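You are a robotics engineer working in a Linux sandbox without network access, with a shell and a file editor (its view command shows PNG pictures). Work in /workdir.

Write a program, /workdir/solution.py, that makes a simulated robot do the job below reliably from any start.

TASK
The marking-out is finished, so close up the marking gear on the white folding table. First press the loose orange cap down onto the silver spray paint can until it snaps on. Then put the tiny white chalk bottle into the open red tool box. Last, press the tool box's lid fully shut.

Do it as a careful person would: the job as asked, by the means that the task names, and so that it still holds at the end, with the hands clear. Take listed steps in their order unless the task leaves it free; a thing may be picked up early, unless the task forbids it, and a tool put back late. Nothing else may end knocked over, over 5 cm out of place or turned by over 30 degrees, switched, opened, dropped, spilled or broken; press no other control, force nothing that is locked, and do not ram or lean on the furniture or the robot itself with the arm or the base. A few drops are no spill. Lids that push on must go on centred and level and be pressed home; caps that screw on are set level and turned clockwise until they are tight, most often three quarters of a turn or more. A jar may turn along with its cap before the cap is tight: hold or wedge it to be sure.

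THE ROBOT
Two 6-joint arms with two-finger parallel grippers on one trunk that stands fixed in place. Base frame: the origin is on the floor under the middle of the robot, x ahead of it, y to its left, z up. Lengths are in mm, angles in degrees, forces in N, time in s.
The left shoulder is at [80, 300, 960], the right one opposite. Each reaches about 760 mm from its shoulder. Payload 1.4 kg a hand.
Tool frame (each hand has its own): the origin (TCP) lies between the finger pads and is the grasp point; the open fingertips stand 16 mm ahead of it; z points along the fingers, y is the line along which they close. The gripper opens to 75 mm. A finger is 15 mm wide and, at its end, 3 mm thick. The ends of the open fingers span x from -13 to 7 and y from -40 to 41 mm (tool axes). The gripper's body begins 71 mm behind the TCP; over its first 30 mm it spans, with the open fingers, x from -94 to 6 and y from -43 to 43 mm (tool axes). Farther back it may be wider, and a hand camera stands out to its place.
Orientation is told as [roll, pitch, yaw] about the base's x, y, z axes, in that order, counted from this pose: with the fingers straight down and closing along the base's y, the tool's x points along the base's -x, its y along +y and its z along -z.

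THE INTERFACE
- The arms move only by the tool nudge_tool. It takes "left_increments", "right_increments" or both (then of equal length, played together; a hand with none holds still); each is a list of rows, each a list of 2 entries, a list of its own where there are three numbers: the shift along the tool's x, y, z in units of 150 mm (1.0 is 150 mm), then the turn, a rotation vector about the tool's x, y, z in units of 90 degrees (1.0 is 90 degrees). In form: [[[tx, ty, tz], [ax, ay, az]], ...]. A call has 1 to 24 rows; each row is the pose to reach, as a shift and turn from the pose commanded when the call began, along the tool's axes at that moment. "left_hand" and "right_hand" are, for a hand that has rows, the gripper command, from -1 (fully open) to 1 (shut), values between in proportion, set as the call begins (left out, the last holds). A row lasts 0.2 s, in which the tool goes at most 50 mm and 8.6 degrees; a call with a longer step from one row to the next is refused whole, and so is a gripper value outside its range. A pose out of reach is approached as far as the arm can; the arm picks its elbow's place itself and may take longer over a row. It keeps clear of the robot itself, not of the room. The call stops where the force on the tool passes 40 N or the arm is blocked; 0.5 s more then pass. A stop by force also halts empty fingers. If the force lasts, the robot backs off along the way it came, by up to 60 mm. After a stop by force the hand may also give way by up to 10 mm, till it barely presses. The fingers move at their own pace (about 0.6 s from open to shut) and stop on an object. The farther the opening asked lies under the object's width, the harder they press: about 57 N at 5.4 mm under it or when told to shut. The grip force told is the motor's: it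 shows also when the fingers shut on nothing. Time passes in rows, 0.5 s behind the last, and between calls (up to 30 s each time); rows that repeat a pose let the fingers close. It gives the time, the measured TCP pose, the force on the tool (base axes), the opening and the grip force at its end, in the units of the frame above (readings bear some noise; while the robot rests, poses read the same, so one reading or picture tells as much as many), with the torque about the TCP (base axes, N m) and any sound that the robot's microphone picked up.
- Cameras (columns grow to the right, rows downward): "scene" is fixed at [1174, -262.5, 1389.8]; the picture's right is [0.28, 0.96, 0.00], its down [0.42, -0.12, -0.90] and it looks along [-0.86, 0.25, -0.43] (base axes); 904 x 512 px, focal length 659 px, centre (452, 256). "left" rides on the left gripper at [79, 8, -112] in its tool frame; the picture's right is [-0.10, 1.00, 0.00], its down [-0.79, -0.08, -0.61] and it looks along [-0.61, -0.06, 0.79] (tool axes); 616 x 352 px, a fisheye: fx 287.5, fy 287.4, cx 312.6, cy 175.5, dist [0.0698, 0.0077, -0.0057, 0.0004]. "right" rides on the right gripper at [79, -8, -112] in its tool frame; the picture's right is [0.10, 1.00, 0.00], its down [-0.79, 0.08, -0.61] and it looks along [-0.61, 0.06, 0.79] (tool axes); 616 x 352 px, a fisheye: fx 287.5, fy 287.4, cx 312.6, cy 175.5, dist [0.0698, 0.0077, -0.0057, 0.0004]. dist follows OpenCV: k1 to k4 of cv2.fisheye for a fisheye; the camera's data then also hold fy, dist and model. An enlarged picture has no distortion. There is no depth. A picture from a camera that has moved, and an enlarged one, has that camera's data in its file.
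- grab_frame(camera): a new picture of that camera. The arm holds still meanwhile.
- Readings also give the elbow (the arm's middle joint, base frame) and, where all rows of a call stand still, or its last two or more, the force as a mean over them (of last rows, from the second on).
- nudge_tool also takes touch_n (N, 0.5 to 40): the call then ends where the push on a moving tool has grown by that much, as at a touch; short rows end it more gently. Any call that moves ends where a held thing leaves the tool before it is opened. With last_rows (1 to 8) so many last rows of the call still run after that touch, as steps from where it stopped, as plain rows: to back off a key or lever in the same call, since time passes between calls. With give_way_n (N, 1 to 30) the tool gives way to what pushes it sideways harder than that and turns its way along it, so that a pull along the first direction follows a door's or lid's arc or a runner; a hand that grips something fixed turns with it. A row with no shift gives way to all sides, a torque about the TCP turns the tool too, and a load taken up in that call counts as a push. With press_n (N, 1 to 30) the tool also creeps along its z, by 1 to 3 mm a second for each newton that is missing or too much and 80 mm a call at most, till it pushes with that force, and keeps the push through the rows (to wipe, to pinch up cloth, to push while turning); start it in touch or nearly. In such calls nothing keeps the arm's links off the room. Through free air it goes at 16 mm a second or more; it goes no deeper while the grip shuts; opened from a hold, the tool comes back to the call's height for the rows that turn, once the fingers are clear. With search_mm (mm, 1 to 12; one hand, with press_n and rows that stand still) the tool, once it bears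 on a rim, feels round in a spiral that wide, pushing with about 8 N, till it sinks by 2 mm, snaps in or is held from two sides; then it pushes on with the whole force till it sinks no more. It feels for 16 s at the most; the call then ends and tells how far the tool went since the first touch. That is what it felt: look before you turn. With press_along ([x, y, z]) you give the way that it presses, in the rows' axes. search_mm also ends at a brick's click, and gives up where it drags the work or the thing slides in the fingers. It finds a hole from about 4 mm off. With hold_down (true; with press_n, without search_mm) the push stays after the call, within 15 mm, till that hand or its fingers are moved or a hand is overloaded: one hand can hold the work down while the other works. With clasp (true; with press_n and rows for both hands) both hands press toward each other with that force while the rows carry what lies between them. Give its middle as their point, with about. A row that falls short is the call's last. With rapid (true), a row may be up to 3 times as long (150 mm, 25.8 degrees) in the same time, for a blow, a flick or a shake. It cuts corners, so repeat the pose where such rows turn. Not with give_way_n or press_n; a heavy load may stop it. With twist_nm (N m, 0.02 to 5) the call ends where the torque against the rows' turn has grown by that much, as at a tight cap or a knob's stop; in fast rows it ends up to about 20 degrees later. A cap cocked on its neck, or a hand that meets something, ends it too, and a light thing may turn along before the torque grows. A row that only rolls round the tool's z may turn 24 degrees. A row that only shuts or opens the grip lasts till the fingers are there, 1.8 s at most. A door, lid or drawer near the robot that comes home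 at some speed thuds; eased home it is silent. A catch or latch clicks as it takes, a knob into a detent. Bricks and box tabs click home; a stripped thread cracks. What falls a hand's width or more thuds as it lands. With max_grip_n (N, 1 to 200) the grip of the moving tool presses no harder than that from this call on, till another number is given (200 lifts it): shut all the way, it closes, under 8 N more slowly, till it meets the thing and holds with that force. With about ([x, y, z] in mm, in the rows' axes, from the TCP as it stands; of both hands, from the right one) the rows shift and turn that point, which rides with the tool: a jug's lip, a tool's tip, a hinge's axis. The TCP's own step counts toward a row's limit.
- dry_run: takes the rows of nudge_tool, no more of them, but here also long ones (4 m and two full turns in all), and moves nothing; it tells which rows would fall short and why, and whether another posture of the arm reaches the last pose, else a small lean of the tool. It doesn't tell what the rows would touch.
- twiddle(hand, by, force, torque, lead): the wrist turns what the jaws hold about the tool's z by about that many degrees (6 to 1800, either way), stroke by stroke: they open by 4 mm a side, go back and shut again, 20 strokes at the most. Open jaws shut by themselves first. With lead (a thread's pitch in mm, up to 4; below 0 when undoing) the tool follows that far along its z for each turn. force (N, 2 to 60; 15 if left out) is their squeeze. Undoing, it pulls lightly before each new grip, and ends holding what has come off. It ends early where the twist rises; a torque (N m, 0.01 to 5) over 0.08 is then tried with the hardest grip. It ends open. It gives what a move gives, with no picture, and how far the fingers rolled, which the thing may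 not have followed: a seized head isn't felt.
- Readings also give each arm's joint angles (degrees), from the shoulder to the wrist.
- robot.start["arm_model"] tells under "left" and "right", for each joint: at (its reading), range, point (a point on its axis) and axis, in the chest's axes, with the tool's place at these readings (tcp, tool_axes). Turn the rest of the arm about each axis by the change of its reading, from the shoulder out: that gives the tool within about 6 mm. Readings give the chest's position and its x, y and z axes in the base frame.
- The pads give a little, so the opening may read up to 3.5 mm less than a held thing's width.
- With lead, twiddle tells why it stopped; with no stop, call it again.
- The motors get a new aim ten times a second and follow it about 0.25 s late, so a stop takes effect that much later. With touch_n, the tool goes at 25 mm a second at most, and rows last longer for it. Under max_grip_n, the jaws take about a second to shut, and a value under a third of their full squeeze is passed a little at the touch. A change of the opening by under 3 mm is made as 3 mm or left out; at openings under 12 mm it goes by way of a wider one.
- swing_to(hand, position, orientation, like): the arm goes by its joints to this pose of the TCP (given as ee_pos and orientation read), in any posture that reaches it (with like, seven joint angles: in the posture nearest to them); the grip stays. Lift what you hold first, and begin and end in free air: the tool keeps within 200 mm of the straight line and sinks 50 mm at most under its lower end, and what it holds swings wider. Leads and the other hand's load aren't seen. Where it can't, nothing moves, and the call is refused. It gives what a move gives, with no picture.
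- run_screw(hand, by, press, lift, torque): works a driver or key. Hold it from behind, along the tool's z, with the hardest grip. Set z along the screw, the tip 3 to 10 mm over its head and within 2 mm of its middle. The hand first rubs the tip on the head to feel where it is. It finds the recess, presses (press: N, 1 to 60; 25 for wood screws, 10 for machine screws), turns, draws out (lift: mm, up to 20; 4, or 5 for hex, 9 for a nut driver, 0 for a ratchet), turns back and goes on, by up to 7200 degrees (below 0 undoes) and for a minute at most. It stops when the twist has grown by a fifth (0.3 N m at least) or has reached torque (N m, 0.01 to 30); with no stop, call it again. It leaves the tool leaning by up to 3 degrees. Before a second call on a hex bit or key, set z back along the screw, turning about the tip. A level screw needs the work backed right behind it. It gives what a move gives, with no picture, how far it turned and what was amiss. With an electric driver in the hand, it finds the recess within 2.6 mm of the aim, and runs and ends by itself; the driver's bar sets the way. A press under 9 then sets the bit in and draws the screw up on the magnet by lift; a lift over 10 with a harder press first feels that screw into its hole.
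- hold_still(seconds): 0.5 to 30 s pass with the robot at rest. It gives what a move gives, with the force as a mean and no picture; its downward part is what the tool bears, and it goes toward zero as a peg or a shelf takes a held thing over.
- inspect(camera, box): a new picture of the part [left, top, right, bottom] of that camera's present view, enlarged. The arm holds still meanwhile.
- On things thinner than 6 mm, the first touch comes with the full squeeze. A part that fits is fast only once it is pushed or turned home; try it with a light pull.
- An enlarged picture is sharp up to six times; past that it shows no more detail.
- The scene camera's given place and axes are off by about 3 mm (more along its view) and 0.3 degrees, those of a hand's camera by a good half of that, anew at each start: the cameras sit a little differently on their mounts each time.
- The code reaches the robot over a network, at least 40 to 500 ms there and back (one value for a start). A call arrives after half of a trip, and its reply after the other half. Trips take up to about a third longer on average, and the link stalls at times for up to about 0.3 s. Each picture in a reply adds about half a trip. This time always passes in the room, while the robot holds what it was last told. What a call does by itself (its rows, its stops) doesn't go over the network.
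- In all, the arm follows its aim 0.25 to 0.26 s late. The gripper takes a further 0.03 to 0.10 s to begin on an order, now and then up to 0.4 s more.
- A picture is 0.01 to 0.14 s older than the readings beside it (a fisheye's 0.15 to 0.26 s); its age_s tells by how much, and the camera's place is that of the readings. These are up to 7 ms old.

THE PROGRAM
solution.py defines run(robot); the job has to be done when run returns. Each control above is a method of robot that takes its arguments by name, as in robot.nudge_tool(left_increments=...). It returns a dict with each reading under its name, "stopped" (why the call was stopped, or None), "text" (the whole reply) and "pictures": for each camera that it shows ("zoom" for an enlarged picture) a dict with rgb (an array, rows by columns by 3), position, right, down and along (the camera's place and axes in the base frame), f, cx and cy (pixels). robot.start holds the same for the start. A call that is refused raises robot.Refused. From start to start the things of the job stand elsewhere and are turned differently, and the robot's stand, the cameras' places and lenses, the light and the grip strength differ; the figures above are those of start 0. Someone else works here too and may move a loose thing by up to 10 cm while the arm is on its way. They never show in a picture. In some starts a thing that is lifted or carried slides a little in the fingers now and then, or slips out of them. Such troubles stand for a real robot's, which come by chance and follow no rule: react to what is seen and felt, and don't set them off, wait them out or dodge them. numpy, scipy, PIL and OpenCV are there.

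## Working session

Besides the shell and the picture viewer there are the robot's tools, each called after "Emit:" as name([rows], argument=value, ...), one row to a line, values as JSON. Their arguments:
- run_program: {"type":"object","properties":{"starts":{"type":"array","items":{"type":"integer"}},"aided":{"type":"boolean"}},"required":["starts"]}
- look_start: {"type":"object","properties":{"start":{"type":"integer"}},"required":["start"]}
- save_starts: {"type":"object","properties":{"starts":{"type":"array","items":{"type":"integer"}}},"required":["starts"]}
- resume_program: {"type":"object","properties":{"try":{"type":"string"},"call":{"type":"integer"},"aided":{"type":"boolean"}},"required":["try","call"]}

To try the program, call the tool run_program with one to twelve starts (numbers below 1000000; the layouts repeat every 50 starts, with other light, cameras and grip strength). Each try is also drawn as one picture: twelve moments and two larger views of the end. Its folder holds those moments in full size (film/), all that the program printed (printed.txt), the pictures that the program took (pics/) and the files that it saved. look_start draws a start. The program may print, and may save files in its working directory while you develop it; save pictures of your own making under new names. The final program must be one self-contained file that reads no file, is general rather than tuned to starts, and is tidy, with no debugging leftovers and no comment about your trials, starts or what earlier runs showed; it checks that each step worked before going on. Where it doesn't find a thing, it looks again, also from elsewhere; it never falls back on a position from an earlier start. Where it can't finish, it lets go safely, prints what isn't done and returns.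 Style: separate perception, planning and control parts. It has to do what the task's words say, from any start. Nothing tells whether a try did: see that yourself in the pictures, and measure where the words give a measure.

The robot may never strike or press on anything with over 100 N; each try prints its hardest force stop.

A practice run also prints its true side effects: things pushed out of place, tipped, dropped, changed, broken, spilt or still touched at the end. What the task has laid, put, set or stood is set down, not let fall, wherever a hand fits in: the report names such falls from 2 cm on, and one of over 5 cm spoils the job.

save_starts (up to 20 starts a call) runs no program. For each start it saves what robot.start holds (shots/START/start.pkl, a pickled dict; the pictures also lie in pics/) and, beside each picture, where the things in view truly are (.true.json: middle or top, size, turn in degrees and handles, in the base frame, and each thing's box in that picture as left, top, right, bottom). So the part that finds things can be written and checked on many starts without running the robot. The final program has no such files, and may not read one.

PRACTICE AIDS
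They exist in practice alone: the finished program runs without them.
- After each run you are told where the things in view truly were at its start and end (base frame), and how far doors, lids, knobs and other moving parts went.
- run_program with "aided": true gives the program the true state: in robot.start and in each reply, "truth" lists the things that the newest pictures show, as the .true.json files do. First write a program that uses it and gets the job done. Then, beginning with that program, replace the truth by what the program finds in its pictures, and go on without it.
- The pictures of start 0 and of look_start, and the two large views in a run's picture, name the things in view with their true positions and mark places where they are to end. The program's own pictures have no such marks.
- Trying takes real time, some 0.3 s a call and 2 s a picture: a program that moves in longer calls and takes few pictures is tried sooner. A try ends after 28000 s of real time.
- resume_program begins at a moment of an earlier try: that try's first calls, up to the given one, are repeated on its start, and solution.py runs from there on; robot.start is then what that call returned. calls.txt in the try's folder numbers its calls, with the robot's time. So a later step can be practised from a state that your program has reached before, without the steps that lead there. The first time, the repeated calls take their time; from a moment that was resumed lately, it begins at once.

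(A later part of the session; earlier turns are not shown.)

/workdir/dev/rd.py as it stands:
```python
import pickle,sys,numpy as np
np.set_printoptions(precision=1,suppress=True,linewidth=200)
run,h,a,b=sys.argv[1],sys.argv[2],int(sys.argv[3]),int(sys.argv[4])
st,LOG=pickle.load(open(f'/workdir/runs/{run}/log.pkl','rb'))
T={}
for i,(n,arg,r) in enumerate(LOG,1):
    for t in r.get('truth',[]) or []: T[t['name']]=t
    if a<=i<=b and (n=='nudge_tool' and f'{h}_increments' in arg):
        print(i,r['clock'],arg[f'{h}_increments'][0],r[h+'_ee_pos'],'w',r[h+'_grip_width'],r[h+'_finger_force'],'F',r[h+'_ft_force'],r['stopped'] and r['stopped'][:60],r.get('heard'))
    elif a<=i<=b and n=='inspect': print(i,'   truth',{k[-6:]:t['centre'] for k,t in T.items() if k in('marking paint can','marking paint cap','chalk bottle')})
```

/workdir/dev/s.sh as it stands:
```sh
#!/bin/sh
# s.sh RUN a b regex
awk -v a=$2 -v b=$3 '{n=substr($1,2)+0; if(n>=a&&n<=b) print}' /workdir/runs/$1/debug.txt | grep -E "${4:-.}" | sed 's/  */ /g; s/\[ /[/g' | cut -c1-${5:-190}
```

```bash
cd /workdir; grep -n -E "plan|place" runs/052_start402/debug.txt | sed 's/  */ /g; s/\[ /[/g' | cut -c1-200 | tail -32; python dev/rd.py 052_start402 left 118 165 | cut -c1-200; python dev/rd.py 052_start409 right 172 180 | cut -c1-200
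```

```text
7:[8 45s] plan left [15.9] Grip(height=145, shallow=0, opening=75.0, force=40, back=60, up=0) [347.4 43.9 885. ] z[0.66, 0.24, -0.71]
8:[8 51s] plan right [15.7] Grip(height=145, shallow=0, opening=75.0, force=40, back=60, up=0) [347.4 43.9 885. ] z[0.68, -0.18, -0.71]
24:[29 64s] place 15.7 [[1. -0.2 0. 318.7]
53:[58 100s] plan left [16.7] Grip(height=38, shallow=0, opening=75.0, force=40, back=60, up=0) [262.2 37. 778. ] z[-0.07, 0.25, -0.97]
54:[58 105s] plan right [26.1] Grip(height=38, shallow=0, opening=75.0, force=40, back=60, up=0) [262.2 37. 778. ] z[0.07, 0.76, -0.64]
71:[77 113s] place 26.5 [[0.3 1. 0. 314.5]
103:[108 129s] plan left [9.9] Grip(height=42, shallow=0, opening=55, force=15, back=44, up=0) [396.9 -157.4 782. ] z[0.87, 0.0, -0.5]
104:[108 131s] plan right [-200.0] Grip(height=42, shallow=0, opening=55, force=15, back=44, up=0) None
105:[108 135s] plan left [15.0] Grip(height=67, shallow=3, opening=44, force=15, back=0, up=25.0) [394.2 -156.5 808. ] z[0.88, -0.32, -0.34]
106:[108 137s] plan right [5.5] Grip(height=67, shallow=3, opening=44, force=15, back=0, up=25.0) [394.1 -156.9 808. ] z[0.93, -0.16, -0.34]
107:[108 140s] plan left [13.3] Grip(height=67, shallow=10, opening=36, force=15, back=0, up=25.0) [388.7 -152.7 810.4] z[0.81, -0.47, -0.34]
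108:[108 143s] plan right [9.9] Grip(height=67, shallow=10, opening=36, force=15, back=0, up=25.0) [387.8 -155. 810.4] z[0.91, -0.24, -0.34]
124:[133 165s] place 15.2 [[0.5 0.9 0.1 606.1]
145:[159 184s] place 15.0 [[0.4 0.9 -0.1 554.9]
166:[188 196s] plan left [-788.6] [423.9 78.7 1018.5] z[-0.86, -0.11, -0.5][583.5 79.7 986.6] z[-0.99, -0.12, -0.05][719.9 83.8 868.5] z[-0.97, -0.02, -0.26]
167:[188 196s] plan right [-835.7] [430.6 -315.2 1018.5] z[-0.86, 0.08, -0.5][590.1 -310.7 986.6] z[-0.99, 0.09, -0.05][726.6 -310.2 868.5] z[-0.97, -0.02, -0.26]
168:[188 196s] plan left [19.5] [365.2 -116.5 949.3] z[0.93, -0.33, -0.16][564. -113.2 947.5] z[0.68, -0.33, -0.66][536.8 -100. 973.7] z[0.68, -0.33, -0.66]
169:[188 196s] plan right [25.0] [365.8 -159.3 950.7] z[0.94, 0.02, -0.34][566.5 -155.9 949.3] z[0.45, 0.01, -0.89][548.3 -156.2 985. ] z[0.45, 0.01, -0.89]
179:[209 201s] plan left [31.7] [562.5 27.7 936.6] z[0.57, -0.42, -0.71]
180:[209 201s] plan right [32.0] [608.6 -247.7 936.6] z[0.67, 0.23, -0.71]
193:[229 207s] plan left [27.4] Grip(height=145, shallow=0, opening=75.0, force=40, back=60, up=0) [315.2 110.8 885. ] z[0.23, -0.88, -0.42]
194:[229 207s] plan right [32.4] Grip(height=145, shallow=0, opening=75.0, force=40, back=60, up=0) [315.2 110.8 885. ] z[0.31, 0.85, -0.42]
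207:[249 217s] place 32.4 [[1. 0. 0. 337.6]
118 269.0 1 [320.6, -120.7, 837.1] w 44.0 0.0 F [0.5, -4.3, -2.4] None None
119    truth {'nt can': [312.0, 123.0, 842.0], 'bottle': [392.0, -140.0, 777.0], 'nt cap': [312.0, 123.0, 933.0]}
122 272.9 5 [349.7, -134.3, 827.2] w 44.0 0.1 F [-2.0, 4.9, 1.8] None None
123 273.7 1 [350.8, -135.1, 825.5] w 44.0 0.1 F [-1.8, 1.8, 1.7] None None
124    truth {'nt can': [312.0, 123.0, 842.0], 'bottle': [392.0, -140.0, 777.0], 'nt cap': [312.0, 123.0, 933.0]}
127 277.6 5 [381.7, -145.4, 816.8] w 44.0 0.1 F [-1.4, 3.9, 2.1] None None
128 278.5 1 [382.1, -145.6, 812.7] w 44.0 0.1 F [-2.1, 3.4, 2.4] None None
129 280.9 1 [383.3, -146.5, 813.9] w 21.1 13.5 F [-1.4, 2.5, 1.4] None None
130 282.6 5 [351.4, -131.9, 819.0] w 21.1 13.6 F [2.1, -4.4, -3.9] None None
131    truth {'nt can': [312.0, 123.0, 842.0], 'bottle': [360.0, -126.0, 782.0], 'nt cap': [312.0, 123.0, 933.0]}
134 299.0 24 [492.2, -56.8, 1318.6] w 21.1 12.7 F [-5.5, 3.5, -4.5] None None
135 302.6 15 [611.8, -75.7, 946.2] w 20.7 12.1 F [-1.7, 1.0, 1.5] None None
136 303.5 1 [609.6, -75.9, 937.4] w 20.7 11.6 F [-7.5, 3.4, 0.0] None None
137    truth {'nt can': [312.0, 123.0, 842.0], 'bottle': [617.0, -78.0, 895.0], 'nt cap': [312.0, 123.0, 933.0]}
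140 308.6 8 [598.7, -64.7, 858.1] w 20.7 11.2 F [-6.2, 2.9, 1.1] None None
141 309.5 1 [597.6, -64.4, 851.7] w 20.7 11.9 F [-5.4, 3.5, 1.1] None None
142    truth {'nt can': [312.0, 123.0, 842.0], 'bottle': [601.0, -61.0, 809.0], 'nt cap': [312.0, 123.0, 933.0]}
145 314.0 6 [595.0, -66.7, 865.9] w 20.7 11.6 F [-2.1, -0.2, 5.6] None None
146 315.0 2 [593.7, -66.4, 865.2] w 20.7 11.8 F [-8.1, 1.1, 7.7] None None
147 316.1 2 [594.4, -66.4, 866.3] w 20.7 11.3 F [-6.0, 0.3, 9.4] None None
148 317.5 4 [593.2, -68.0, 868.6] w 20.7 11.8 F [-4.9, 1.1, 1.6] None None
149    truth {'nt can': [312.0, 123.0, 842.0], 'bottle': [599.0, -79.0, 828.0], 'nt cap': [312.0, 123.0, 933.0]}
152 322.0 8 [594.4, -68.9, 995.8] w 20.7 12.1 F [-0.3, 0.0, -3.9] None None
153 328.5 24 [260.0, 60.0, 1057.7] w 20.7 11.7 F [2.9, -4.3, 3.6] None None
154 329.9 4 [193.0, 143.2, 1009.1] w 20.7 11.2 F [1.1, -3.3, 0.8] None None
155 330.8 1 [192.6, 144.8, 1008.9] w 20.7 11.8 F [1.2, -3.3, 1.1] None None
157    truth {'nt can': [312.0, 123.0, 842.0], 'bottle': [157.0, 148.0, 996.0], 'nt cap': [312.0, 123.0, 933.0]}
162 349.0 24 [575.4, 55.2, 1280.7] w 20.7 10.9 F [8.7, -0.5, 5.5] None None
163 352.4 14 [564.0, 11.0, 888.6] w 20.7 12.1 F [3.4, -1.2, 1.0] None None
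164 353.3 1 [561.8, 11.8, 884.1] w 20.7 11.9 F [-8.0, 3.6, -0.4] None None
165    truth {'nt can': [312.0, 123.0, 842.0], 'bottle': [568.0, 33.0, 843.0], 'nt cap': [312.0, 123.0, 933.0]}
172 316.6 1 [467.5, -60.0, 934.9] w 44.8 0.1 F [-6.8, -3.1, -2.3] None None
173 317.5 1 [467.6, -60.1, 934.1] w 44.8 0.0 F [-5.2, -1.3, 1.6] None None
174 320.0 1 [468.0, -61.2, 934.2] w 21.8 6.1 F [-2.8, -0.9, 3.1] None None
175 325.4 24 [587.5, -75.9, 981.2] w 22.2 7.3 F [-4.3, -0.9, -1.4] None None
176 329.5 14 [652.6, -81.8, 948.6] w 0.0 41.1 F [0.3, 0.2, 0.2] stopped in row 13 (right hand): the held thing left the tool click
177    truth {'nt can': [404.0, 32.0, 842.0], 'bottle': [619.0, -155.0, 781.0], 'nt cap': [404.0, 32.0, 933.0]}
180 334.0 1 [652.6, -81.8, 948.6] w 45.4 0.2 F [-1.9, -0.3, 0.6] None None
```

```bash
cd /workdir; cat src/10_*.py; sed -n 1,256p src/30_*.py
```

```text
"""Cap the spray can, put the chalk bottle into the tool box and press its lid shut.

Parts: geometry, shapes, perception, planning, control, and the job that ties them together.
Lengths are in mm; poses are 4 x 4 matrices in the base frame unless a name says otherwise.
"""
import collections
import contextlib
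import copy
import functools
import itertools

import cv2
import numpy as np
from scipy import linalg, ndimage
from scipy.spatial import ConvexHull
from scipy.spatial.transform import Rotation

# =============================================================================================
# Geometry
# =============================================================================================

UP = np.array([0.0, 0.0, 1.0])
FINGERS_DOWN = np.diag([-1.0, 1.0, -1.0])


def unit(vectors):
    return vectors / (np.linalg.norm(vectors, axis=-1, keepdims=True) + 1e-12)


def rotation(degrees):
    """The matrix of a rotation vector given in degrees."""
    return Rotation.from_rotvec(np.radians(degrees)).as_matrix()


def rotation_vector(matrix):
    return np.degrees(Rotation.from_matrix(matrix).as_rotvec())


def frame(position=(0, 0, 0), axes=None):
    pose = np.eye(4)
    pose[:3, 3] = position
    if axes is not None:
        pose[:3, :3] = axes
    return pose


def inverse(pose):
    return np.linalg.inv(pose)


def carry(pose, points):
    return np.asarray(points, float) @ pose[:3, :3].T + pose[:3, 3]


def shifted(pose, shift):
    return frame(shift) @ pose


def turned_about(point, degrees):
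    """The motion that turns about a point by a rotation vector."""
    return frame(point, rotation(degrees)) @ frame(-np.asarray(point, float))


def apart(one, other):
    """Distance and angle between two poses."""
    return (np.linalg.norm(one[:3, 3] - other[:3, 3]),
            np.linalg.norm(rotation_vector(one[:3, :3].T @ other[:3, :3])))


def between(one, other, share):
    turn = rotation_vector(one[:3, :3].T @ other[:3, :3])
    return frame(one[:3, 3] + share * (other[:3, 3] - one[:3, 3]), one[:3, :3] @ rotation(share * turn))


def aimed(position, heading, lean, roll=0.0):
    """A tool pose whose fingers lean from straight down toward a heading."""
    axes = rotation([0, 0, heading]) @ rotation([0, -lean, 0]) @ FINGERS_DOWN @ rotation([0, 0, roll])
    return frame(position, axes)


def bearing(vector):
    return np.degrees(np.arctan2(vector[1], vector[0]))


def circle(radius, height, count=40):
    angles = np.arange(count) * 2 * np.pi / count
    return np.c_[radius * np.cos(angles), radius * np.sin(angles), np.full(count, float(height))]


class Solid:
    """A convex body, given by points whose hull it is."""

    def __init__(self, points):
        points = np.asarray(points, float)
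        hull = ConvexHull(points)
        self.corners = points[hull.vertices]
        self.planes = np.unique(hull.equations.round(4), axis=0)
        ends, faces = [], []
        for face, (corners, neighbours) in enumerate(zip(hull.simplices, hull.neighbors)):
            for k, other in enumerate(neighbours):
                if other > face and hull.equations[face, :3] @ hull.equations[other, :3] < 1 - 1e-7:
                    ends.append(points[np.delete(corners, k)])
                    faces.append(hull.equations[[face, other]])
        self.ends, self.faces = np.array(ends), np.array(faces)

    @classmethod
    def block(cls, *spans):
        return cls(list(itertools.product(*spans)))

    @classmethod
    def lathed(cls, *rings, count=40):
        return cls(np.vstack([circle(radius, height, count) for radius, height in rings]))

    def hides(self, eye, points, slack=0.0):
        """Which points lie behind the body, grown by slack, as seen from the eye."""
        height = self.planes[:, :3] @ eye + self.planes[:, 3] - slack
        slope = (points - eye) @ self.planes[:, :3].T
        share = -height / np.where(np.abs(slope) < 1e-9, 1e-9, slope)
        enters = np.where(slope < 0, share, 0.0).max(axis=1)
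        leaves = np.where(slope >= 0, share, 1.0).min(axis=1)
        return enters < np.minimum(leaves, 1.0)

    def outline(self, eye, spacing):
        """Points of the silhouette, each with the outward normal that is square to the line of sight."""
        facing = self.faces[..., :3] @ eye + self.faces[..., 3] > 0
        rim = facing[:, 0] != facing[:, 1]
        ends, outward = self.ends[rim], self.faces[rim, :, :3].sum(axis=1)
        lengths = np.linalg.norm(ends[:, 1] - ends[:, 0], axis=1)
        counts = np.diff(np.round(np.r_[0, np.cumsum(lengths)] / spacing)).astype(int)
        edge = np.repeat(np.arange(len(ends)), counts)
        share = (np.arange(len(edge)) - np.repeat(np.cumsum(counts) - counts, counts) + 0.5) / counts[edge]
        along = ends[edge, 1] - ends[edge, 0]
        points = ends[edge, 0] + share[:, None] * along
        normals = unit(np.cross(along, points - eye))
        return points, normals * np.sign((normals * outward[edge]).sum(axis=1, keepdims=True))


class Hoop:
    """A circle drawn on a lathed body: a rim or the border of a band, seen where its surface faces the eye."""

    def __init__(self, radius, height, facing=(1.0, 0.0), across=(0.0, 1.0)):
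        self.radius, self.height, self.facing, self.across = radius, height, facing, across

    def outline(self, eye, spacing):
        points = circle(self.radius, self.height, max(12, int(2 * np.pi * self.radius / spacing)))
        radial = unit(points * [1, 1, 0])
        normals = unit(np.cross(np.cross(UP, radial), points - eye))
        normals *= np.sign((normals * (self.across[0] * radial + self.across[1] * UP)).sum(axis=1, keepdims=True))
        seen = (unit(self.facing[0] * radial + self.facing[1] * UP) * unit(eye - points)).sum(axis=1) > 0.15
        return points[seen], normals[seen]


# =============================================================================================
# Perception
# =============================================================================================

COLOUR_WEIGHT = 0.25
LEAST_CLEARNESS, CLEAR_FIND = 0.28, 0.33  # evidence per share of a thing in sight: to keep it, to take it as found
BOX_ZONE = np.array([380.0, -300]), np.array([800.0, 260])
HELD_DOUBT = np.eye(5) * 5.0 ** 2
WIDE = (25, 20, 15, 11, 8, 6, 4, 3, 2, 1.5)
NARROW = (8, 6, 4, 3, 2, 2, 1.5, 1.5)


class Calibration:
    """A running estimate of the errors that put a camera elsewhere than stated; they drift between views."""

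    def __init__(self, doubts, drifts):
        self.errors = np.zeros(len(doubts))
        self.doubt = self.first_doubt = variances(doubts)
        self.drift = variances(drifts)

    def learn(self, view):
        self.errors, self.doubt = view.state.copy(), view.doubt_left + self.drift

    def loosen(self, times):
        self.doubt = self.doubt + times * self.drift


def variances(deviations):
    return np.diag(np.square(deviations, dtype=float))


class View:
    """A picture with its camera. Its state is the errors of its calibration, as far as this picture shows them.

    motion is what the known errors do to the camera's stated pose; modes tell how a change in each error
    shifts it further, and turns it about the pivot. Screens are the solids of the hand that carries the
    camera, and balls stand for the arms.
    """

    def __init__(self, picture, calibration, motion, pivot, modes, screens=(), balls=np.zeros((0, 4))):
        self.image = cv2.GaussianBlur(picture["rgb"].astype(np.float32), (0, 0), 0.7)
        self.size = np.array(self.image.shape[1::-1])
        self.focal = np.array([picture["f"], picture.get("fy", picture["f"])])
        self.centre = np.array([picture["cx"], picture["cy"]]) - 0.5
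        self.fisheye = picture["dist"] if picture.get("model") == "fisheye" else None
        axes = Rotation.from_matrix(np.array([picture[k] for k in ("right", "down", "along")]).T).as_matrix()
        self.assumed = motion @ frame(picture["position"], axes)
        self.calibration, self.pivot, self.modes = calibration, pivot, modes
        self.own_screens, self.balls = screens, balls
        self.expected, self.state = calibration.errors, calibration.errors.copy()
        self.doubt = self.doubt_left = calibration.doubt
        self.fields = {}

    def correction(self, state=None):
        twist = self.modes @ ((self.state if state is None else state) - self.expected)
        return frame(twist[:3]) @ turned_about(self.pivot, twist[3:])

    @property
    def surprise(self):
        """The squared number of standard deviations by which the state is off what was expected."""
        return (self.state - self.expected) @ np.linalg.solve(self.doubt, self.state - self.expected)

    @property
    def pose(self):
        return self.correction() @ self.assumed

    @property
    def eye(self):
        return self.pose[:3, 3]

    def pixels(self, points):
        local = carry(inverse(self.pose), points)
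        if self.fisheye is None:
            return local[..., :2] / np.maximum(local[..., 2:], 1e-3) * self.focal + self.centre
        angle = np.minimum(np.arctan2(np.linalg.norm(local[..., :2], axis=-1), local[..., 2]), 1.5)
        bent = angle * np.polyval([*self.fisheye[::-1], 1], angle ** 2)
        return unit(local[..., :2]) * bent[..., None] * self.focal + self.centre

    def rays(self, pixels):
        flat = (np.asarray(pixels, float) - self.centre) / self.focal
        if self.fisheye is None:
            return unit(np.c_[flat, np.ones(len(flat))]) @ self.pose[:3, :3].T
        angle = bent = np.linalg.norm(flat, axis=1)
        for _ in range(8):
            angle = bent / np.polyval([*self.fisheye[::-1], 1], angle ** 2)
        return np.c_[unit(flat) * np.sin(angle)[:, None], np.cos(angle)] @ self.pose[:3, :3].T

    def holds(self, pixels, border=3):
        inside = ((pixels >= border) & (pixels < self.size - 1 - border)).all(axis=-1)
        if self.fisheye is not None:
            inside &= np.linalg.norm((pixels - self.centre) / self.focal, axis=-1) < 1.1
        return inside

    def hidden(self, points, screens=(), slack=3.0):
        """Which points are behind the robot's own parts or behind the given placed solids."""
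        eye = self.eye
        sight, centres = points - eye, self.balls[:, :3] - eye
        along = np.clip(unit(sight) @ centres.T, 0, None)
        covered = ((centres ** 2).sum(axis=1) - along ** 2 < (self.balls[:, 3] + slack) ** 2) & (
            along < np.linalg.norm(sight, axis=1, keepdims=True))
        return covered.any(axis=1) | behind(eye, points, self.hand_screens() + list(screens), slack)

    def hand_screens(self):
        return [(self.correction() @ pose, solid) for pose, solid in self.own_screens]

    def clear(self):
        """The mask of pixels that show the room and not the robot's own hand."""
        coarse = np.stack(np.meshgrid(*(np.arange(1.5, side, 4) for side in self.size)), axis=-1)
        pixels = coarse.reshape(-1, 2)
        clear = self.holds(pixels) & ~behind(self.eye, self.eye + 500 * self.rays(pixels), self.hand_screens(), 3)
        return cv2.resize(clear.reshape(coarse.shape[:2]).astype(np.float32), tuple(self.size.tolist()))

    def field(self, tint, blur):
        """Where a tint falls off, as vectors; for ANY, how edges run, as vectors of twice their angle."""
        key = (*tint, blur)
        if key not in self.fields:
            right, down = (cv2.Sobel(self.image, cv2.CV_32F, *order) / 4 for order in ((1, 0), (0, 1)))
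            if np.any(tint):
                field = -np.dstack([right @ tint, down @ tint])
                field /= np.linalg.norm(field, axis=2, keepdims=True) + 10
            else:
                field = np.dstack([(right ** 2 - down ** 2).mean(axis=2), 2 * (right * down).mean(axis=2)])
                field /= (right ** 2 + down ** 2).mean(axis=2, keepdims=True) + 25
            self.fields[key] = cv2.GaussianBlur((field * self.clear[..., None]).astype(np.float32), (0, 0), blur)
        return self.fields[key]

    def shade(self, test):
        """The mask of pixels that pass a colour test."""
        if test not in self.fields:
            self.fields[test] = test(*self.image.transpose(2, 0, 1)) * self.clear
        return self.fields[test]


def behind(eye, points, screens, slack):
    hidden = np.zeros(len(points), bool)
    for pose, solid in screens:
        back = inverse(pose)
        hidden |= solid.hides(carry(back, eye), carry(back, points), slack)
    return hidden


def sample(image, pixels, border=cv2.BORDER_REPLICATE):
    return cv2.remap(image, np.ascontiguousarray(pixels, np.float32), None, cv2.INTER_LINEAR, borderMode=border)


class Contour:
    """The edges of a thing that a view should show: points, outward normals and tints."""

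    def __init__(self, view, thing, others=(), spacing=3.0, clip=True):
        links, eye = thing.links(), view.eye
        step = max(spacing * np.linalg.norm(thing.foot + 60 * UP - eye) / view.focal[0], 0.8)
        pieces = []
        for link, shape, tint in thing.marks:
            points, normals = shape.outline(carry(inverse(links[link]), eye), step)
            pieces.append(np.c_[carry(links[link], points), normals @ links[link][:3, :3].T,
                                np.tile(np.r_[tint, link], (len(points), 1))])
        rows = np.vstack(pieces)
        rows = rows[~behind(eye, rows[:, :3], thing.screens(), -0.4)]
        self.whole = len(rows)
        if clip:
            rows = rows[view.holds(view.pixels(rows[:, :3]))]
            screens = [screen for other in others if other is not thing for screen in other.obstacles()]
            rows = rows[~view.hidden(rows[:, :3], screens)]
        self.points, self.normals, self.tints, self.link = rows[:, :3], rows[:, 3:6], rows[:, 6:9], rows[:, 9]
        self.pixels = view.pixels(self.points)
        sight = unit(self.points - eye)
        along = unit(view.pixels(self.points + 0.1 * np.cross(self.normals, sight)) - self.pixels)
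        outward = view.pixels(self.points + 0.1 * self.normals) - self.pixels
        across = along[:, ::-1] * [1, -1]
        gain = (across * outward).sum(axis=1) / 0.1
        self.across, self.gain = across * np.sign(gain)[:, None], np.abs(gain)

    def __len__(self):
        return len(self.points)

    def match(self, view, reach):
        """For each point the offset in pixels to the likeliest edge within reach, and that edge's strength."""
        steps = np.arange(-np.ceil(reach) - 2, np.ceil(reach) + 2.1, 0.5)
        line = self.pixels[:, None] + steps[:, None] * self.across[:, None]
        side = (self.across[:, ::-1] * [1.2, -1.2])[:, None]
        colours = sum(sample(view.image, line + k * side) for k in (-1, 0, 1)) / 3
        fall = colours[:, :-2] - colours[:, 2:]
        tinted = self.tints.any(axis=1)[:, None]
        strength = np.where(tinted, np.einsum("nsc,nc->ns", fall, self.tints), np.sqrt((fall ** 2).mean(axis=2)))
        before, here, after = strength[:, :-2], strength[:, 1:-1], strength[:, 2:]
        peak = (here >= before) & (here > after) & (here > 1.5)
        offsets = steps[2:-2] + 0.25 * (after - before) / np.maximum(2 * here - before - after, 1e-6) * peak
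        merit = peak * here / (np.abs(here) + 12) * np.exp(-0.5 * (offsets / (0.7 * reach)) ** 2)
        best = np.arange(len(self)), merit.argmax(axis=1)
        return offsets[best], np.where(peak[best], here[best], 0.0)

    def likeness(self, view, pixels, blur):
        """How well the picture's edges agree with this contour at each of many sets of pixels."""
        total = np.zeros(len(pixels))
        for tint in np.unique(self.tints, axis=0):
            mine = (self.tints == tint).all(axis=1)
            right, down = self.across[mine].T
            wanted = np.c_[right, down] if tint.any() else np.c_[right ** 2 - down ** 2, 2 * right * down]
            seen = sample(view.field(tint, blur), pixels[:, mine], cv2.BORDER_CONSTANT)
            total += seen.reshape(len(pixels), -1) @ wanted.ravel()
        return total / max(len(self), 1)


def point_rates(body, links_of, contour, free):
    """How fast each contour point moves across its edge, in pixels per unit of each free part of the state."""
    rates = np.zeros((len(contour), len(free)))
    backs = [inverse(link) for link in links_of(body.state)]
    for column, index in enumerate(free):
        for number, link in enumerate(links_of(body.state + 0.01 * (np.arange(len(body.state)) == index))):
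            mine = (contour.link == number) | (len(backs) == 1)
            moved = carry(link @ backs[number], contour.points[mine]) - contour.points[mine]
            rates[mine, column] = (moved * contour.normals[mine]).sum(axis=1) * contour.gain[mine] / 0.01
    return rates


def adjust(views, things, doubts, others=(), reaches=NARROW):
    """Move views and things until the things' contours lie on the pictures' edges.

    doubts maps each view or thing that may move to the covariance of its expected state.
    """
    free = {body: np.flatnonzero(np.diag(doubt)) for body, doubt in doubts.items()}
    ends = np.cumsum([len(indices) for indices in free.values()])
    columns = {body: slice(end - len(free[body]), end) for body, end in zip(free, ends)}
    normal = prior = np.linalg.inv(linalg.block_diag(*(doubts[body][np.ix_(free[body], free[body])] for body in free)))
    first = np.concatenate([body.expected[free[body]] for body in free])
    for reach in reaches:
        rates, offsets, trust = [], [], []
        for view, thing in itertools.product(views, things):
            contour = Contour(view, thing, [*things, *others])
            if len(contour) < 6:
                continue
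            offset, strength = contour.match(view, reach)
            rate = np.zeros((len(contour), ends[-1]))
            if thing in free:
                rate[:, columns[thing]] = point_rates(thing, thing.links, contour, free[thing])
            if view in free:
                rate[:, columns[view]] = -point_rates(view, lambda s: [view.correction(s)], contour, free[view])
            rates.append(rate)
            offsets.append(offset)
            trust.append(strength / (strength + 6) / max(1.0, len(contour) / 150))
        if not rates:
            break
        rates, offsets, trust = np.vstack(rates), np.concatenate(offsets), np.concatenate(trust)
        drift = np.concatenate([body.state[free[body]] for body in free]) - first
        step, scale = np.zeros(ends[-1]), reach
        for _ in range(4):
            weight = trust / (1 + ((offsets - rates @ step) / scale) ** 2) ** 2 / (0.7 + 0.3 * reach) ** 2
            normal = rates.T @ (weight[:, None] * rates) + prior
            step = np.linalg.solve(normal, rates.T @ (weight * offsets) - prior @ drift)
            scale = max(0.7 * scale, 0.8)
        for body in free:
            body.state[free[body]] += step[columns[body]]
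    for view in free.keys() & views:
        view.doubt_left = np.linalg.inv(normal)[columns[view], columns[view]]
```

Emit:
run_program(starts=[501,517,525,532,534,539], aided=true)

```text
start 501: the program ran to its end; ended at 299 s after 205 calls; force stops 0; side effects: none; picture: runs/053_start501/film.png
truly, at the start (base frame, mm): marking paint can middle [352.0, 231.0, 842.0], turned -159.0 degrees; chalk bottle middle [193.0, 17.0, 777.0], turned -71.0 degrees; tool box middle [530.0, 60.0, 801.0], turned -90.0 degrees; tool box lid middle [705.0, 60.0, 957.0], turned to 105.0 degrees (shut 0.0, open 105.0); marking paint cap middle [260.0, 200.0, 768.0], turned 0.0 degrees; white screw carton middle [472.0, -415.0, 875.0], turned -4.0 degrees; delivery note middle [420.0, 440.0, 740.0], its own corners [[346.0, 281.0, 740.0], [552.0, 325.0, 740.0], [494.0, 599.0, 740.0], [288.0, 555.0, 740.0]], 100% lying open; ceiling clip box middle [364.0, -706.0, 752.0], turned 10.0 degrees; power load box middle [485.0, -665.0, 802.0], turned 8.0 degrees; travel mug lid middle [600.0, 565.0, 938.0], turned 0.0 degrees; drive pin box middle [475.0, -675.0, 760.0], turned 52.0 degrees; travel mug middle [600.0, 565.0, 833.0], turned 0.0 degrees
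truly, at the end (base frame, mm): marking paint can middle [351.0, 232.0, 842.0], turned -161.0 degrees; tool box middle [529.0, 61.0, 801.0], turned -90.0 degrees; tool box lid middle [528.0, 61.0, 907.0], turned to -0.0 degrees (shut 0.0, open 105.0); marking paint cap middle [351.0, 232.0, 933.0], turned -3.0 degrees; white screw carton middle [472.0, -415.0, 875.0], turned -4.0 degrees; delivery note middle [420.0, 440.0, 740.0], its own corners [[346.0, 281.0, 740.0], [552.0, 325.0, 740.0], [494.0, 599.0, 740.0], [288.0, 555.0, 740.0]], 100% lying open; travel mug lid middle [600.0, 565.0, 938.0], turned 0.0 degrees
truly, parts that move: tool box lid turns from 0 (shut) to 105 (open) degrees: 105 at the start, -0 to 105 on the way, -0 at the end; orange carton back flap turns from 0 (shut) to 200 (open) degrees: 118 at the start, 118 to 118 on the way, 118 at the end; site radio tuning dial turns from 0 (shut) to 180 (open) degrees: 0 at the start, 0 to 0 on the way, 0 at the end; site radio volume dial turns from 0 (shut) to 120 (open) degrees: -0 at the start, -0 to -0 on the way, 0 at the end
cap_can: the cap did not snap on

start 517: the program ran to its end; ended at 255 s after 156 calls; force stops 0; side effects: none; picture: runs/053_start517/film.png
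truly, at the start (base frame, mm): marking paint can middle [295.0, 149.0, 842.0], turned -83.0 degrees; chalk bottle middle [422.0, -202.0, 777.0], turned -117.0 degrees; tool box middle [597.0, -96.0, 801.0], turned -85.0 degrees; tool box lid middle [771.0, -82.0, 957.0], turned to 105.0 degrees (shut 0.0, open 105.0); delivery note middle [470.0, 290.0, 740.0], its own corners [[396.0, 131.0, 740.0], [602.0, 175.0, 740.0], [544.0, 449.0, 740.0], [338.0, 405.0, 740.0]], 100% lying open; travel mug lid middle [650.0, 415.0, 938.0], turned 0.0 degrees; travel mug middle [650.0, 415.0, 833.0], turned 0.0 degrees; marking paint cap middle [310.0, 50.0, 768.0], turned 0.0 degrees; white screw carton middle [522.0, -565.0, 875.0], turned -4.0 degrees; folding plan table middle [628.0, 617.0, 370.0], turned 0.0 degrees
truly, at the end (base frame, mm): marking paint can middle [295.0, 149.0, 842.0], turned -83.0 degrees; tool box middle [590.0, -96.0, 801.0], turned -87.0 degrees; tool box lid middle [589.0, -96.0, 907.0], turned to -0.0 degrees (shut 0.0, open 105.0); marking paint cap middle [295.0, 149.0, 933.0], turned 0.0 degrees; delivery note middle [470.0, 290.0, 740.0], its own corners [[396.0, 131.0, 740.0], [602.0, 175.0, 740.0], [544.0, 449.0, 740.0], [338.0, 405.0, 740.0]], 100% lying open; white screw carton middle [522.0, -565.0, 875.0], turned -4.0 degrees; travel mug lid middle [650.0, 415.0, 938.0], turned 0.0 degrees
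truly, parts that move: tool box lid turns from 0 (shut) to 105 (open) degrees: 105 at the start, -0 to 105 on the way, -0 at the end; orange carton back flap turns from 0 (shut) to 200 (open) degrees: 118 at the start, 118 to 118 on the way, 118 at the end; site radio volume dial turns from 0 (shut) to 120 (open) degrees: 0 at the start, 0 to 0 on the way, 0 at the end; site radio tuning dial turns from 0 (shut) to 180 (open) degrees: 0 at the start, 0 to 0 on the way, 0 at the end; orange carton right flap turns from 0 (shut) to 200 (open) degrees: 128.1 at the start, 128.1 to 128.1 on the way, 128.1 at the end

start 525: the program ran to its end; ended at 230 s after 145 calls; force stops 0; side effects: none; picture: runs/053_start525/film.png
truly, at the start (base frame, mm): marking paint can middle [378.0, -86.0, 842.0], turned 84.0 degrees; chalk bottle middle [455.0, -121.0, 777.0], turned -171.0 degrees; tool box middle [630.0, -140.0, 801.0], turned -90.0 degrees; tool box lid middle [805.0, -140.0, 957.0], turned to 105.0 degrees (shut 0.0, open 105.0); delivery note middle [520.0, 240.0, 740.0], its own corners [[446.0, 81.0, 740.0], [652.0, 125.0, 740.0], [594.0, 399.0, 740.0], [388.0, 355.0, 740.0]], 100% lying open; travel mug lid middle [700.0, 365.0, 938.0], turned 0.0 degrees; travel mug middle [700.0, 365.0, 833.0], turned 0.0 degrees; marking paint cap middle [360.0, 0.0, 768.0], turned 0.0 degrees; white screw carton middle [572.0, -615.0, 875.0], turned -4.0 degrees; folding plan table middle [678.0, 567.0, 370.0], turned 0.0 degrees
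truly, at the end (base frame, mm): marking paint can middle [378.0, -86.0, 842.0], turned 84.0 degrees; tool box middle [631.0, -140.0, 801.0], turned -90.0 degrees; tool box lid middle [630.0, -140.0, 907.0], turned to -0.0 degrees (shut 0.0, open 105.0); marking paint cap middle [378.0, -86.0, 933.0], turned 20.0 degrees; delivery note middle [520.0, 240.0, 740.0], its own corners [[446.0, 81.0, 740.0], [652.0, 125.0, 740.0], [594.0, 399.0, 740.0], [388.0, 355.0, 740.0]], 100% lying open
truly, parts that move: tool box lid turns from 0 (shut) to 105 (open) degrees: 105 at the start, -0 to 105 on the way, -0 at the end; site radio volume dial turns from 0 (shut) to 120 (open) degrees: 0 at the start, 0 to 0 on the way, 0 at the end; site radio tuning dial turns from 0 (shut) to 180 (open) degrees: 0 at the start, 0 to 0 on the way, 0 at the end; orange carton back flap turns from 0 (shut) to 200 (open) degrees: 118 at the start, 118 to 118 on the way, 118 at the end

start 532: the program ran to its end; ended at 250 s after 145 calls; force stops 0; side effects: none; picture: runs/053_start532/film.png
truly, at the start (base frame, mm): marking paint can middle [424.0, -66.0, 842.0], turned -88.0 degrees; chalk bottle middle [361.0, -165.0, 777.0], turned -149.0 degrees; tool box middle [580.0, -90.0, 801.0], turned -90.0 degrees; tool box lid middle [755.0, -90.0, 957.0], turned to 105.0 degrees (shut 0.0, open 105.0); delivery note middle [470.0, 290.0, 740.0], its own corners [[396.0, 131.0, 740.0], [602.0, 175.0, 740.0], [544.0, 449.0, 740.0], [338.0, 405.0, 740.0]], 100% lying open; travel mug lid middle [650.0, 415.0, 938.0], turned 0.0 degrees; travel mug middle [650.0, 415.0, 833.0], turned 0.0 degrees; marking paint cap middle [310.0, 50.0, 768.0], turned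 0.0 degrees; white screw carton middle [522.0, -565.0, 875.0], turned -4.0 degrees; folding plan table middle [628.0, 617.0, 370.0], turned 0.0 degrees
truly, at the end (base frame, mm): marking paint can middle [424.0, -66.0, 842.0], turned -88.0 degrees; tool box middle [577.0, -90.0, 801.0], turned -91.0 degrees; tool box lid middle [576.0, -90.0, 907.0], turned to -0.0 degrees (shut 0.0, open 105.0); marking paint cap middle [424.0, -66.0, 933.0], turned -29.0 degrees; delivery note middle [470.0, 290.0, 740.0], its own corners [[396.0, 131.0, 740.0], [602.0, 175.0, 740.0], [544.0, 449.0, 740.0], [338.0, 405.0, 740.0]], 100% lying open; travel mug lid middle [650.0, 415.0, 938.0], turned 0.0 degrees; white screw carton middle [522.0, -565.0, 875.0], turned -4.0 degrees
truly, parts that move: tool box lid turns from 0 (shut) to 105 (open) degrees: 105 at the start, -0 to 105 on the way, -0 at the end; orange carton back flap turns from 0 (shut) to 200 (open) degrees: 118 at the start, 118 to 118 on the way, 118 at the end; site radio tuning dial turns from 0 (shut) to 180 (open) degrees: 0 at the start, 0 to 0 on the way, 0 at the end; site radio volume dial turns from 0 (shut) to 120 (open) degrees: 0 at the start, 0 to 0 on the way, 0 at the end

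start 534: the program ran to its end; ended at 219 s after 145 calls; force stops 0; side effects: none; picture: runs/053_start534/film.png
truly, at the start (base frame, mm): marking paint can middle [360.0, 70.0, 842.0], turned 0.0 degrees; chalk bottle middle [298.0, -38.0, 777.0], turned 27.0 degrees; tool box middle [535.0, -84.0, 801.0], turned -82.0 degrees; tool box lid middle [708.0, -61.0, 957.0], turned to 105.0 degrees (shut 0.0, open 105.0); delivery note middle [420.0, 290.0, 740.0], its own corners [[346.0, 131.0, 740.0], [552.0, 175.0, 740.0], [494.0, 449.0, 740.0], [288.0, 405.0, 740.0]], 100% lying open; travel mug lid middle [600.0, 415.0, 938.0], turned 0.0 degrees; travel mug middle [600.0, 415.0, 833.0], turned 0.0 degrees; white screw carton middle [472.0, -565.0, 875.0], turned -4.0 degrees; marking paint cap middle [260.0, 50.0, 768.0], turned 0.0 degrees; folding plan table middle [578.0, 617.0, 370.0], turned 0.0 degrees; orange carton back flap middle [744.0, -540.0, 918.0], turned to 118.0 degrees (shut 0.0, open 200.0); anchor box middle [810.0, 170.0, 777.0], turned -12.0 degrees
truly, at the end (base frame, mm): marking paint can middle [360.0, 70.0, 842.0], turned 0.0 degrees; tool box middle [535.0, -84.0, 801.0], turned -83.0 degrees; tool box lid middle [534.0, -84.0, 907.0], turned to -0.0 degrees (shut 0.0, open 105.0); marking paint cap middle [360.0, 70.0, 933.0], turned 48.0 degrees; delivery note middle [420.0, 290.0, 740.0], its own corners [[346.0, 131.0, 740.0], [552.0, 175.0, 740.0], [494.0, 449.0, 740.0], [288.0, 405.0, 740.0]], 100% lying open; travel mug lid middle [600.0, 415.0, 938.0], turned 0.0 degrees; white screw carton middle [472.0, -565.0, 875.0], turned -4.0 degrees; travel mug middle [600.0, 415.0, 833.0],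 turned 0.0 degrees
truly, parts that move: tool box lid turns from 0 (shut) to 105 (open) degrees: 105 at the start, -0 to 105 on the way, -0 at the end; orange carton back flap turns from 0 (shut) to 200 (open) degrees: 118 at the start, 118 to 118 on the way, 118 at the end; site radio volume dial turns from 0 (shut) to 120 (open) degrees: 0 at the start, 0 to 0 on the way, 0 at the end; site radio tuning dial turns from 0 (shut) to 180 (open) degrees: 0 at the start, 0 to 0 on the way, 0 at the end

start 539: the program ran to its end; ended at 357 s after 210 calls; force stops 0; side effects: none; picture: runs/053_start539/film.png
truly, at the start (base frame, mm): marking paint can middle [365.0, 50.0, 842.0], turned -110.0 degrees; chalk bottle middle [283.0, 2.0, 777.0], turned 84.0 degrees; tool box middle [548.0, -44.0, 801.0], turned -95.0 degrees; tool box lid middle [722.0, -60.0, 957.0], turned to 105.0 degrees (shut 0.0, open 105.0); delivery note middle [420.0, 340.0, 740.0], its own corners [[346.0, 181.0, 740.0], [552.0, 225.0, 740.0], [494.0, 499.0, 740.0], [288.0, 455.0, 740.0]], 100% lying open; travel mug lid middle [600.0, 465.0, 938.0], turned 0.0 degrees; marking paint cap middle [260.0, 100.0, 768.0], turned 0.0 degrees; travel mug middle [600.0, 465.0, 833.0], turned 0.0 degrees; white screw carton middle [472.0, -515.0, 875.0], turned -4.0 degrees; anchor box middle [810.0, 220.0, 777.0], turned -12.0 degrees; orange carton back flap middle [744.0, -490.0, 918.0], turned to 118.0 degrees (shut 0.0, open 200.0); folding plan table middle [578.0, 667.0, 370.0], turned 0.0 degrees
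truly, at the end (base frame, mm): marking paint can middle [365.0, 49.0, 842.0], turned -109.0 degrees; tool box middle [547.0, -44.0, 801.0], turned -95.0 degrees; tool box lid middle [546.0, -44.0, 907.0], turned to -0.0 degrees (shut 0.0, open 105.0); marking paint cap middle [365.0, 49.0, 933.0], turned -28.0 degrees; white screw carton middle [472.0, -515.0, 875.0], turned -4.0 degrees; delivery note middle [420.0, 340.0, 740.0], its own corners [[346.0, 181.0, 740.0], [552.0, 225.0, 740.0], [494.0, 499.0, 740.0], [288.0, 455.0, 740.0]], 100% lying open; travel mug lid middle [600.0, 465.0, 938.0], turned 0.0 degrees; travel mug middle [600.0, 465.0, 833.0], turned 0.0 degrees
truly, parts that move: tool box lid turns from 0 (shut) to 105 (open) degrees: 105 at the start, -0 to 105 on the way, -0 at the end; orange carton back flap turns from 0 (shut) to 200 (open) degrees: 118 at the start, 118 to 118 on the way, 118 at the end; site radio tuning dial turns from 0 (shut) to 180 (open) degrees: -0 at the start, -0 to -0 on the way, 0 at the end; site radio volume dial turns from 0 (shut) to 120 (open) degrees: 0 at the start, 0 to 0 on the way, 0 at the end
stow_bottle: the right hand was stopped: stopped in row 12 (right hand): the held thing left the tool; the commanded pose is now the measured one
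stow_bottle: the right hand was stopped: stopped in row 4 (right hand): the held thing left the tool; the commanded pose is now the measured one
```

```bash
cd /workdir; python dev/rd.py 053_start539 right 50 170 | cut -c1-200; grep -E "plan|place" runs/053_start539/debug.txt | sed 's/  */ /g; s/\[ /[/g' | cut -c1-170
```

```text
50 88.8 2 [356.2, 62.8, 957.7] w 65.6 35.4 F [-2.9, -2.6, 10.5] None snap
51 91.1 8 [357.6, 63.3, 961.1] w 65.6 34.7 F [-0.8, -0.9, 0.9] None None
52 92.1 1 [357.6, 63.2, 960.5] w 75.1 0.0 F [2.2, 1.6, 1.6] None None
53 94.2 7 [340.2, 41.9, 1006.1] w 75.1 0.0 F [-1.1, -1.3, -2.5] None None
54    truth {'nt can': [365.0, 49.0, 842.0], 'bottle': [283.0, 2.0, 777.0], 'nt cap': [365.0, 49.0, 933.0]}
57 100.5 1 [340.4, 41.8, 1008.1] w 55.1 0.1 F [-1.0, -1.6, -2.5] None None
58 103.3 10 [266.3, -39.8, 851.6] w 55.1 0.0 F [0.0, -0.4, 4.3] None None
59 104.1 1 [263.2, -41.2, 846.4] w 55.1 0.2 F [-0.8, -1.8, 2.2] None None
60    truth {'nt can': [365.0, 49.0, 842.0], 'bottle': [283.0, 2.0, 777.0], 'nt cap': [365.0, 49.0, 933.0]}
63 108.0 5 [263.2, -14.3, 824.0] w 55.1 0.2 F [-3.7, -3.6, 2.5] None None
64 108.8 1 [266.3, -12.5, 826.8] w 55.1 0.0 F [-1.0, -2.6, 1.1] None None
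65    truth {'nt can': [365.0, 49.0, 842.0], 'bottle': [283.0, 2.0, 777.0], 'nt cap': [365.0, 49.0, 933.0]}
68 112.9 5 [269.3, 12.1, 804.0] w 55.1 0.1 F [-0.3, -3.7, 3.0] None None
69 113.7 1 [271.8, 15.3, 804.9] w 55.1 0.0 F [-0.3, -2.6, 1.9] None None
70 115.9 1 [272.5, 15.9, 803.9] w 33.0 10.4 F [-0.5, -1.8, 0.7] None None
71 117.3 4 [269.0, 11.4, 822.0] w 33.0 10.1 F [0.9, -0.1, -3.5] None None
72    truth {'nt can': [365.0, 49.0, 842.0], 'bottle': [281.0, -3.0, 795.0], 'nt cap': [365.0, 49.0, 933.0]}
75 123.8 20 [418.4, 1.5, 987.2] w 13.3 0.1 F [-0.8, 0.6, 0.4] stopped in row 12 (right hand): the held thing left the tool None
76 124.8 1 [418.4, 1.5, 987.5] w 54.7 0.1 F [-0.1, 0.2, 0.4] None None
77    truth {'nt can': [365.0, 49.0, 842.0], 'bottle': [359.0, -45.0, 757.0], 'nt cap': [365.0, 49.0, 933.0]}
80 127.4 3 [418.2, 0.3, 1023.6] w 54.7 0.0 F [-1.4, 0.1, -3.3] None None
82 132.6 9 [488.6, -220.5, 1022.8] w 54.7 0.1 F [-8.8, 0.1, -4.6] None None
83    truth {'nt can': [365.0, 49.0, 842.0], 'bottle': [359.0, -45.0, 757.0], 'nt cap': [365.0, 49.0, 933.0]}
87 166.1 1 [488.7, -220.9, 1022.6] w 54.7 0.1 F [0.1, 0.4, 0.4] None None
88 168.9 10 [329.4, -57.6, 839.3] w 54.7 0.1 F [6.6, 2.4, -1.4] None None
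89    truth {'nt can': [365.0, 49.0, 842.0], 'bottle': [359.0, -45.0, 757.0], 'nt cap': [365.0, 49.0, 933.0]}
92 171.7 2 [317.9, -49.0, 838.4] w 54.7 0.1 F [1.0, 1.3, -2.5] None None
93    truth {'nt can': [365.0, 49.0, 842.0], 'bottle': [359.0, -45.0, 757.0], 'nt cap': [365.0, 49.0, 933.0]}
96 174.8 5 [330.8, -39.1, 809.8] w 54.7 0.0 F [-3.0, -2.4, 1.5] None None
97 175.6 1 [335.8, -37.0, 812.4] w 54.7 0.1 F [-3.2, -3.1, 0.7] None None
98 176.4 1 [335.6, -36.7, 812.4] w 54.7 0.1 F [-1.7, -1.7, 2.2] None None
99 177.2 1 [333.9, -36.9, 810.7] w 54.7 0.1 F [-1.4, -1.6, 1.5] None None
100    truth {'nt can': [365.0, 49.0, 842.0], 'bottle': [359.0, -45.0, 757.0], 'nt cap': [365.0, 49.0, 933.0]}
103 180.3 5 [345.2, -30.6, 780.5] w 54.7 0.1 F [-1.2, -0.8, 1.1] None None
104 181.1 1 [348.1, -28.5, 780.4] w 54.7 0.1 F [-3.2, -1.6, 2.2] None None
105 183.5 1 [350.4, -26.8, 781.4] w 32.6 11.0 F [-1.6, -0.8, 0.8] None None
106 187.0 4 [345.3, -29.4, 806.8] w 0.0 45.0 F [0.0, -0.9, -0.1] stopped in row 4 (right hand): the held thing left the tool; None
107    truth {'nt can': [365.0, 49.0, 842.0], 'bottle': [352.0, -45.0, 757.0], 'nt cap': [365.0, 49.0, 933.0]}
110 191.8 11 [343.9, -31.2, 1017.2] w 0.0 45.1 F [-1.5, -1.8, -2.9] None None
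112 197.2 8 [485.7, -215.8, 1021.5] w 0.0 45.0 F [-9.6, -0.2, -5.8] None None
113    truth {'nt can': [365.0, 49.0, 842.0], 'bottle': [352.0, -45.0, 757.0], 'nt cap': [365.0, 49.0, 933.0]}
116 230.1 9 [268.2, -323.8, 1077.4] w 0.0 45.7 F [0.1, -0.9, 0.7] None None
120    truth {'nt can': [365.0, 49.0, 842.0], 'bottle': [352.0, -45.0, 757.0], 'nt cap': [365.0, 49.0, 933.0]}
128    truth {'nt can': [365.0, 49.0, 842.0], 'bottle': [352.0, -45.0, 757.0], 'nt cap': [365.0, 49.0, 933.0]}
135    truth {'nt can': [365.0, 49.0, 842.0], 'bottle': [337.0, -43.0, 757.0], 'nt cap': [365.0, 49.0, 933.0]}
141    truth {'nt can': [365.0, 49.0, 842.0], 'bottle': [529.0, -25.0, 817.0], 'nt cap': [365.0, 49.0, 933.0]}
146    truth {'nt can': [365.0, 49.0, 842.0], 'bottle': [538.0, -6.0, 790.0], 'nt cap': [365.0, 49.0, 933.0]}
153    truth {'nt can': [365.0, 49.0, 842.0], 'bottle': [540.0, -8.0, 783.0], 'nt cap': [365.0, 49.0, 933.0]}
159    truth {'nt can': [365.0, 49.0, 842.0], 'bottle': [541.0, -8.0, 780.0], 'nt cap': [365.0, 49.0, 933.0]}
165    truth {'nt can': [365.0, 49.0, 842.0], 'bottle': [538.0, -7.0, 761.0], 'nt cap': [365.0, 49.0, 933.0]}
[9 35s] plan left [31.5] Grip(height=38, shallow=0, opening=75.0, force=40, back=60, up=0) [255.4 94. 778. ] z[-0.07, -0.42, -0.91]
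[9 35s] plan right [33.5] Grip(height=38, shallow=0, opening=75.0, force=40, back=60, up=0) [255.4 94. 778. ] z[0.07, 0.42, -0.91]
[30 40s] place 33.3 [[0.9 0.5 0. 360.7]
[56 50s] plan left [27.0] Grip(height=42, shallow=0, opening=55, force=15, back=44, up=0) [278.1 -3.6 782. ] z[-0.02, -0.09, -1.0]
[56 51s] plan right [29.4] Grip(height=42, shallow=0, opening=55, force=15, back=44, up=0) [278.1 -3.6 782. ] z[0.2, 0.74, -0.64]
[74 58s] place 31.4 [[1. 0. 0. 553. ]
[85 95s] plan left [20.8] Grip(height=36, shallow=9, opening=55, force=15, back=44, up=0) [351.2 -52.9 765. ] z[0.43, 0.25, -0.87]
[85 95s] plan right [23.8] Grip(height=36, shallow=9, opening=55, force=15, back=44, up=0) [351.2 -52.9 765. ] z[0.43, 0.25, -0.87]
[115 136s] plan left [21.3] Grip(height=36, shallow=9, opening=55, force=15, back=44, up=0) [344.9 -53.5 765.1] z[0.36, 0.23, -0.9]
[115 136s] plan right [14.5] Grip(height=36, shallow=9, opening=55, force=15, back=44, up=0) [344.9 -53.5 765.1] z[0.36, 0.23, -0.9]
[137 140s] place 20.1 [[-0.5 0.9 0.2 531.1]
[167 153s] plan left [33.3] [714.2 127.3 1018.5] z[0.92, -0.09, -0.37][555.4 142.6 986.6] z[0.99, -0.1, -0.05][416.6 156. 870.1] z[0.9, -0.09, -0.42]
[167 153s] plan right [31.7] [676.3 -264.9 1018.5] z[0.86, -0.08, -0.5][517.6 -249.6 986.6] z[0.99, -0.1, -0.05][379.7 -232.6 870.1] z[0.82, -0.39, -0.42]
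[188 160s] plan left [35.4] [484.5 82.7 938. ] z[0.33, -0.26, -0.91]
[188 160s] plan right [37.7] [467.7 -108. 938. ] z[0.37, 0.21, -0.91]
```

```bash
cd /workdir; sh dev/s.sh 053_start501 20 120 "press|plan|place|held|joint" 220 | head -70
```

```text
[31 49s] held cap [252.3 188.1 759.3 0.3 1. ] err [-3.2 -5. 2.3] 0.86(0.8)
[31 50s] joint cap [252.3 188.6 759. -0.3 0.8] err [-3.3 -4.3 2. ] 1.01(0.7) 0.00(0.0) 0.87(0.8)
[31 50s] place 26.8 [[1. 0. 0. 349.7]
[36 52s] held cap [354.5 235. 956.9 0.4 -0.4] err [-2.7 -2.2 -0.1] 0.90(0.8)
[36 52s] joint cap [355. 233.7 957.8 -0.5 -0.5] err [-2.3 -3.1 0.8] 0.84(1.0) 0.88(0.8) 0.89(0.8)
[44 54s] held cap [354.3 233.4 933.6 0.7 -0.2] err [-1.8 -2.9 0.6] 0.90(0.8)
[44 54s] joint cap [354.2 233. 933.9 -0.8 -0.4] err [-2. -2.6 0.9] 0.88(1.0) 0.88(0.8) 0.90(0.8)
[51 56s] held cap [349.2 225.3 907.6 -0.1 -0.5] err [-2. -5.6 -0.4] 0.91(0.8)
[51 56s] joint cap [349.5 226.8 909.8 -0.9 -0.3] err [-1.7 -3.8 1.8] 0.85(0.7) 0.89(0.5) 0.80(0.5)
[54 56s] press 2.0 [-1.5 -3.3 -1.1] 
[55 56s] press 5.0 [-1.9 -3.4 -2.2] 
[56 56s] press 8.0 [-0.3 -2.2 -3.2] 
[57 56s] press 11.0 [-0.1 -1.7 -4.4] 
[66 58s] held cap [349.4 229.5 934.3 0.5 -0.1] err [-2.7 -2.7 0.3] 0.90(0.8)
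[66 58s] joint cap [349.4 228.9 934.7 0.1 -0.1] err [-2.6 -3.2 0.7] 0.89(1.0) 0.92(0.8) 0.90(0.8)
[74 59s] held cap [349.1 228.4 909.5 -0.2 -0.7] err [-2.2 -3.5 -1.5] 0.90(0.8)
[74 60s] joint cap [349.2 228. 912.4 -0.6 -0.1] err [-1.8 -3.7 1.4] 0.89(0.9) 0.91(0.5) 0.86(0.8)
[88 64s] plan left [35.6] [347.2 229.2 982. ] z[0.41, -0.09, -0.91]
[88 64s] plan right [26.6] [343.8 220.4 979.1] z[0.4, 0.71, -0.57]
[100 65s] press 2.0 [-2. 1.5 1.3] 
[101 65s] press 5.0 [-2.3 1.2 0.8] 
[102 65s] press 8.0 [-2.6 1. 0.2] 
[103 65s] press 11.0 [-2.8 1. -0.3] 
[104 65s] press 14.0 [-2.5 0.5 -1.9] snap
[109 67s] plan left [21.0] Grip(height=42, shallow=0, opening=55, force=15, back=44, up=0) [189. 9.6 782. ] z[0.0, 0.0, -1.0]
[109 68s] plan right [19.4] Grip(height=42, shallow=0, opening=55, force=15, back=44, up=0) [189. 9.6 782. ] z[-0.17, 0.0, -0.98]
```

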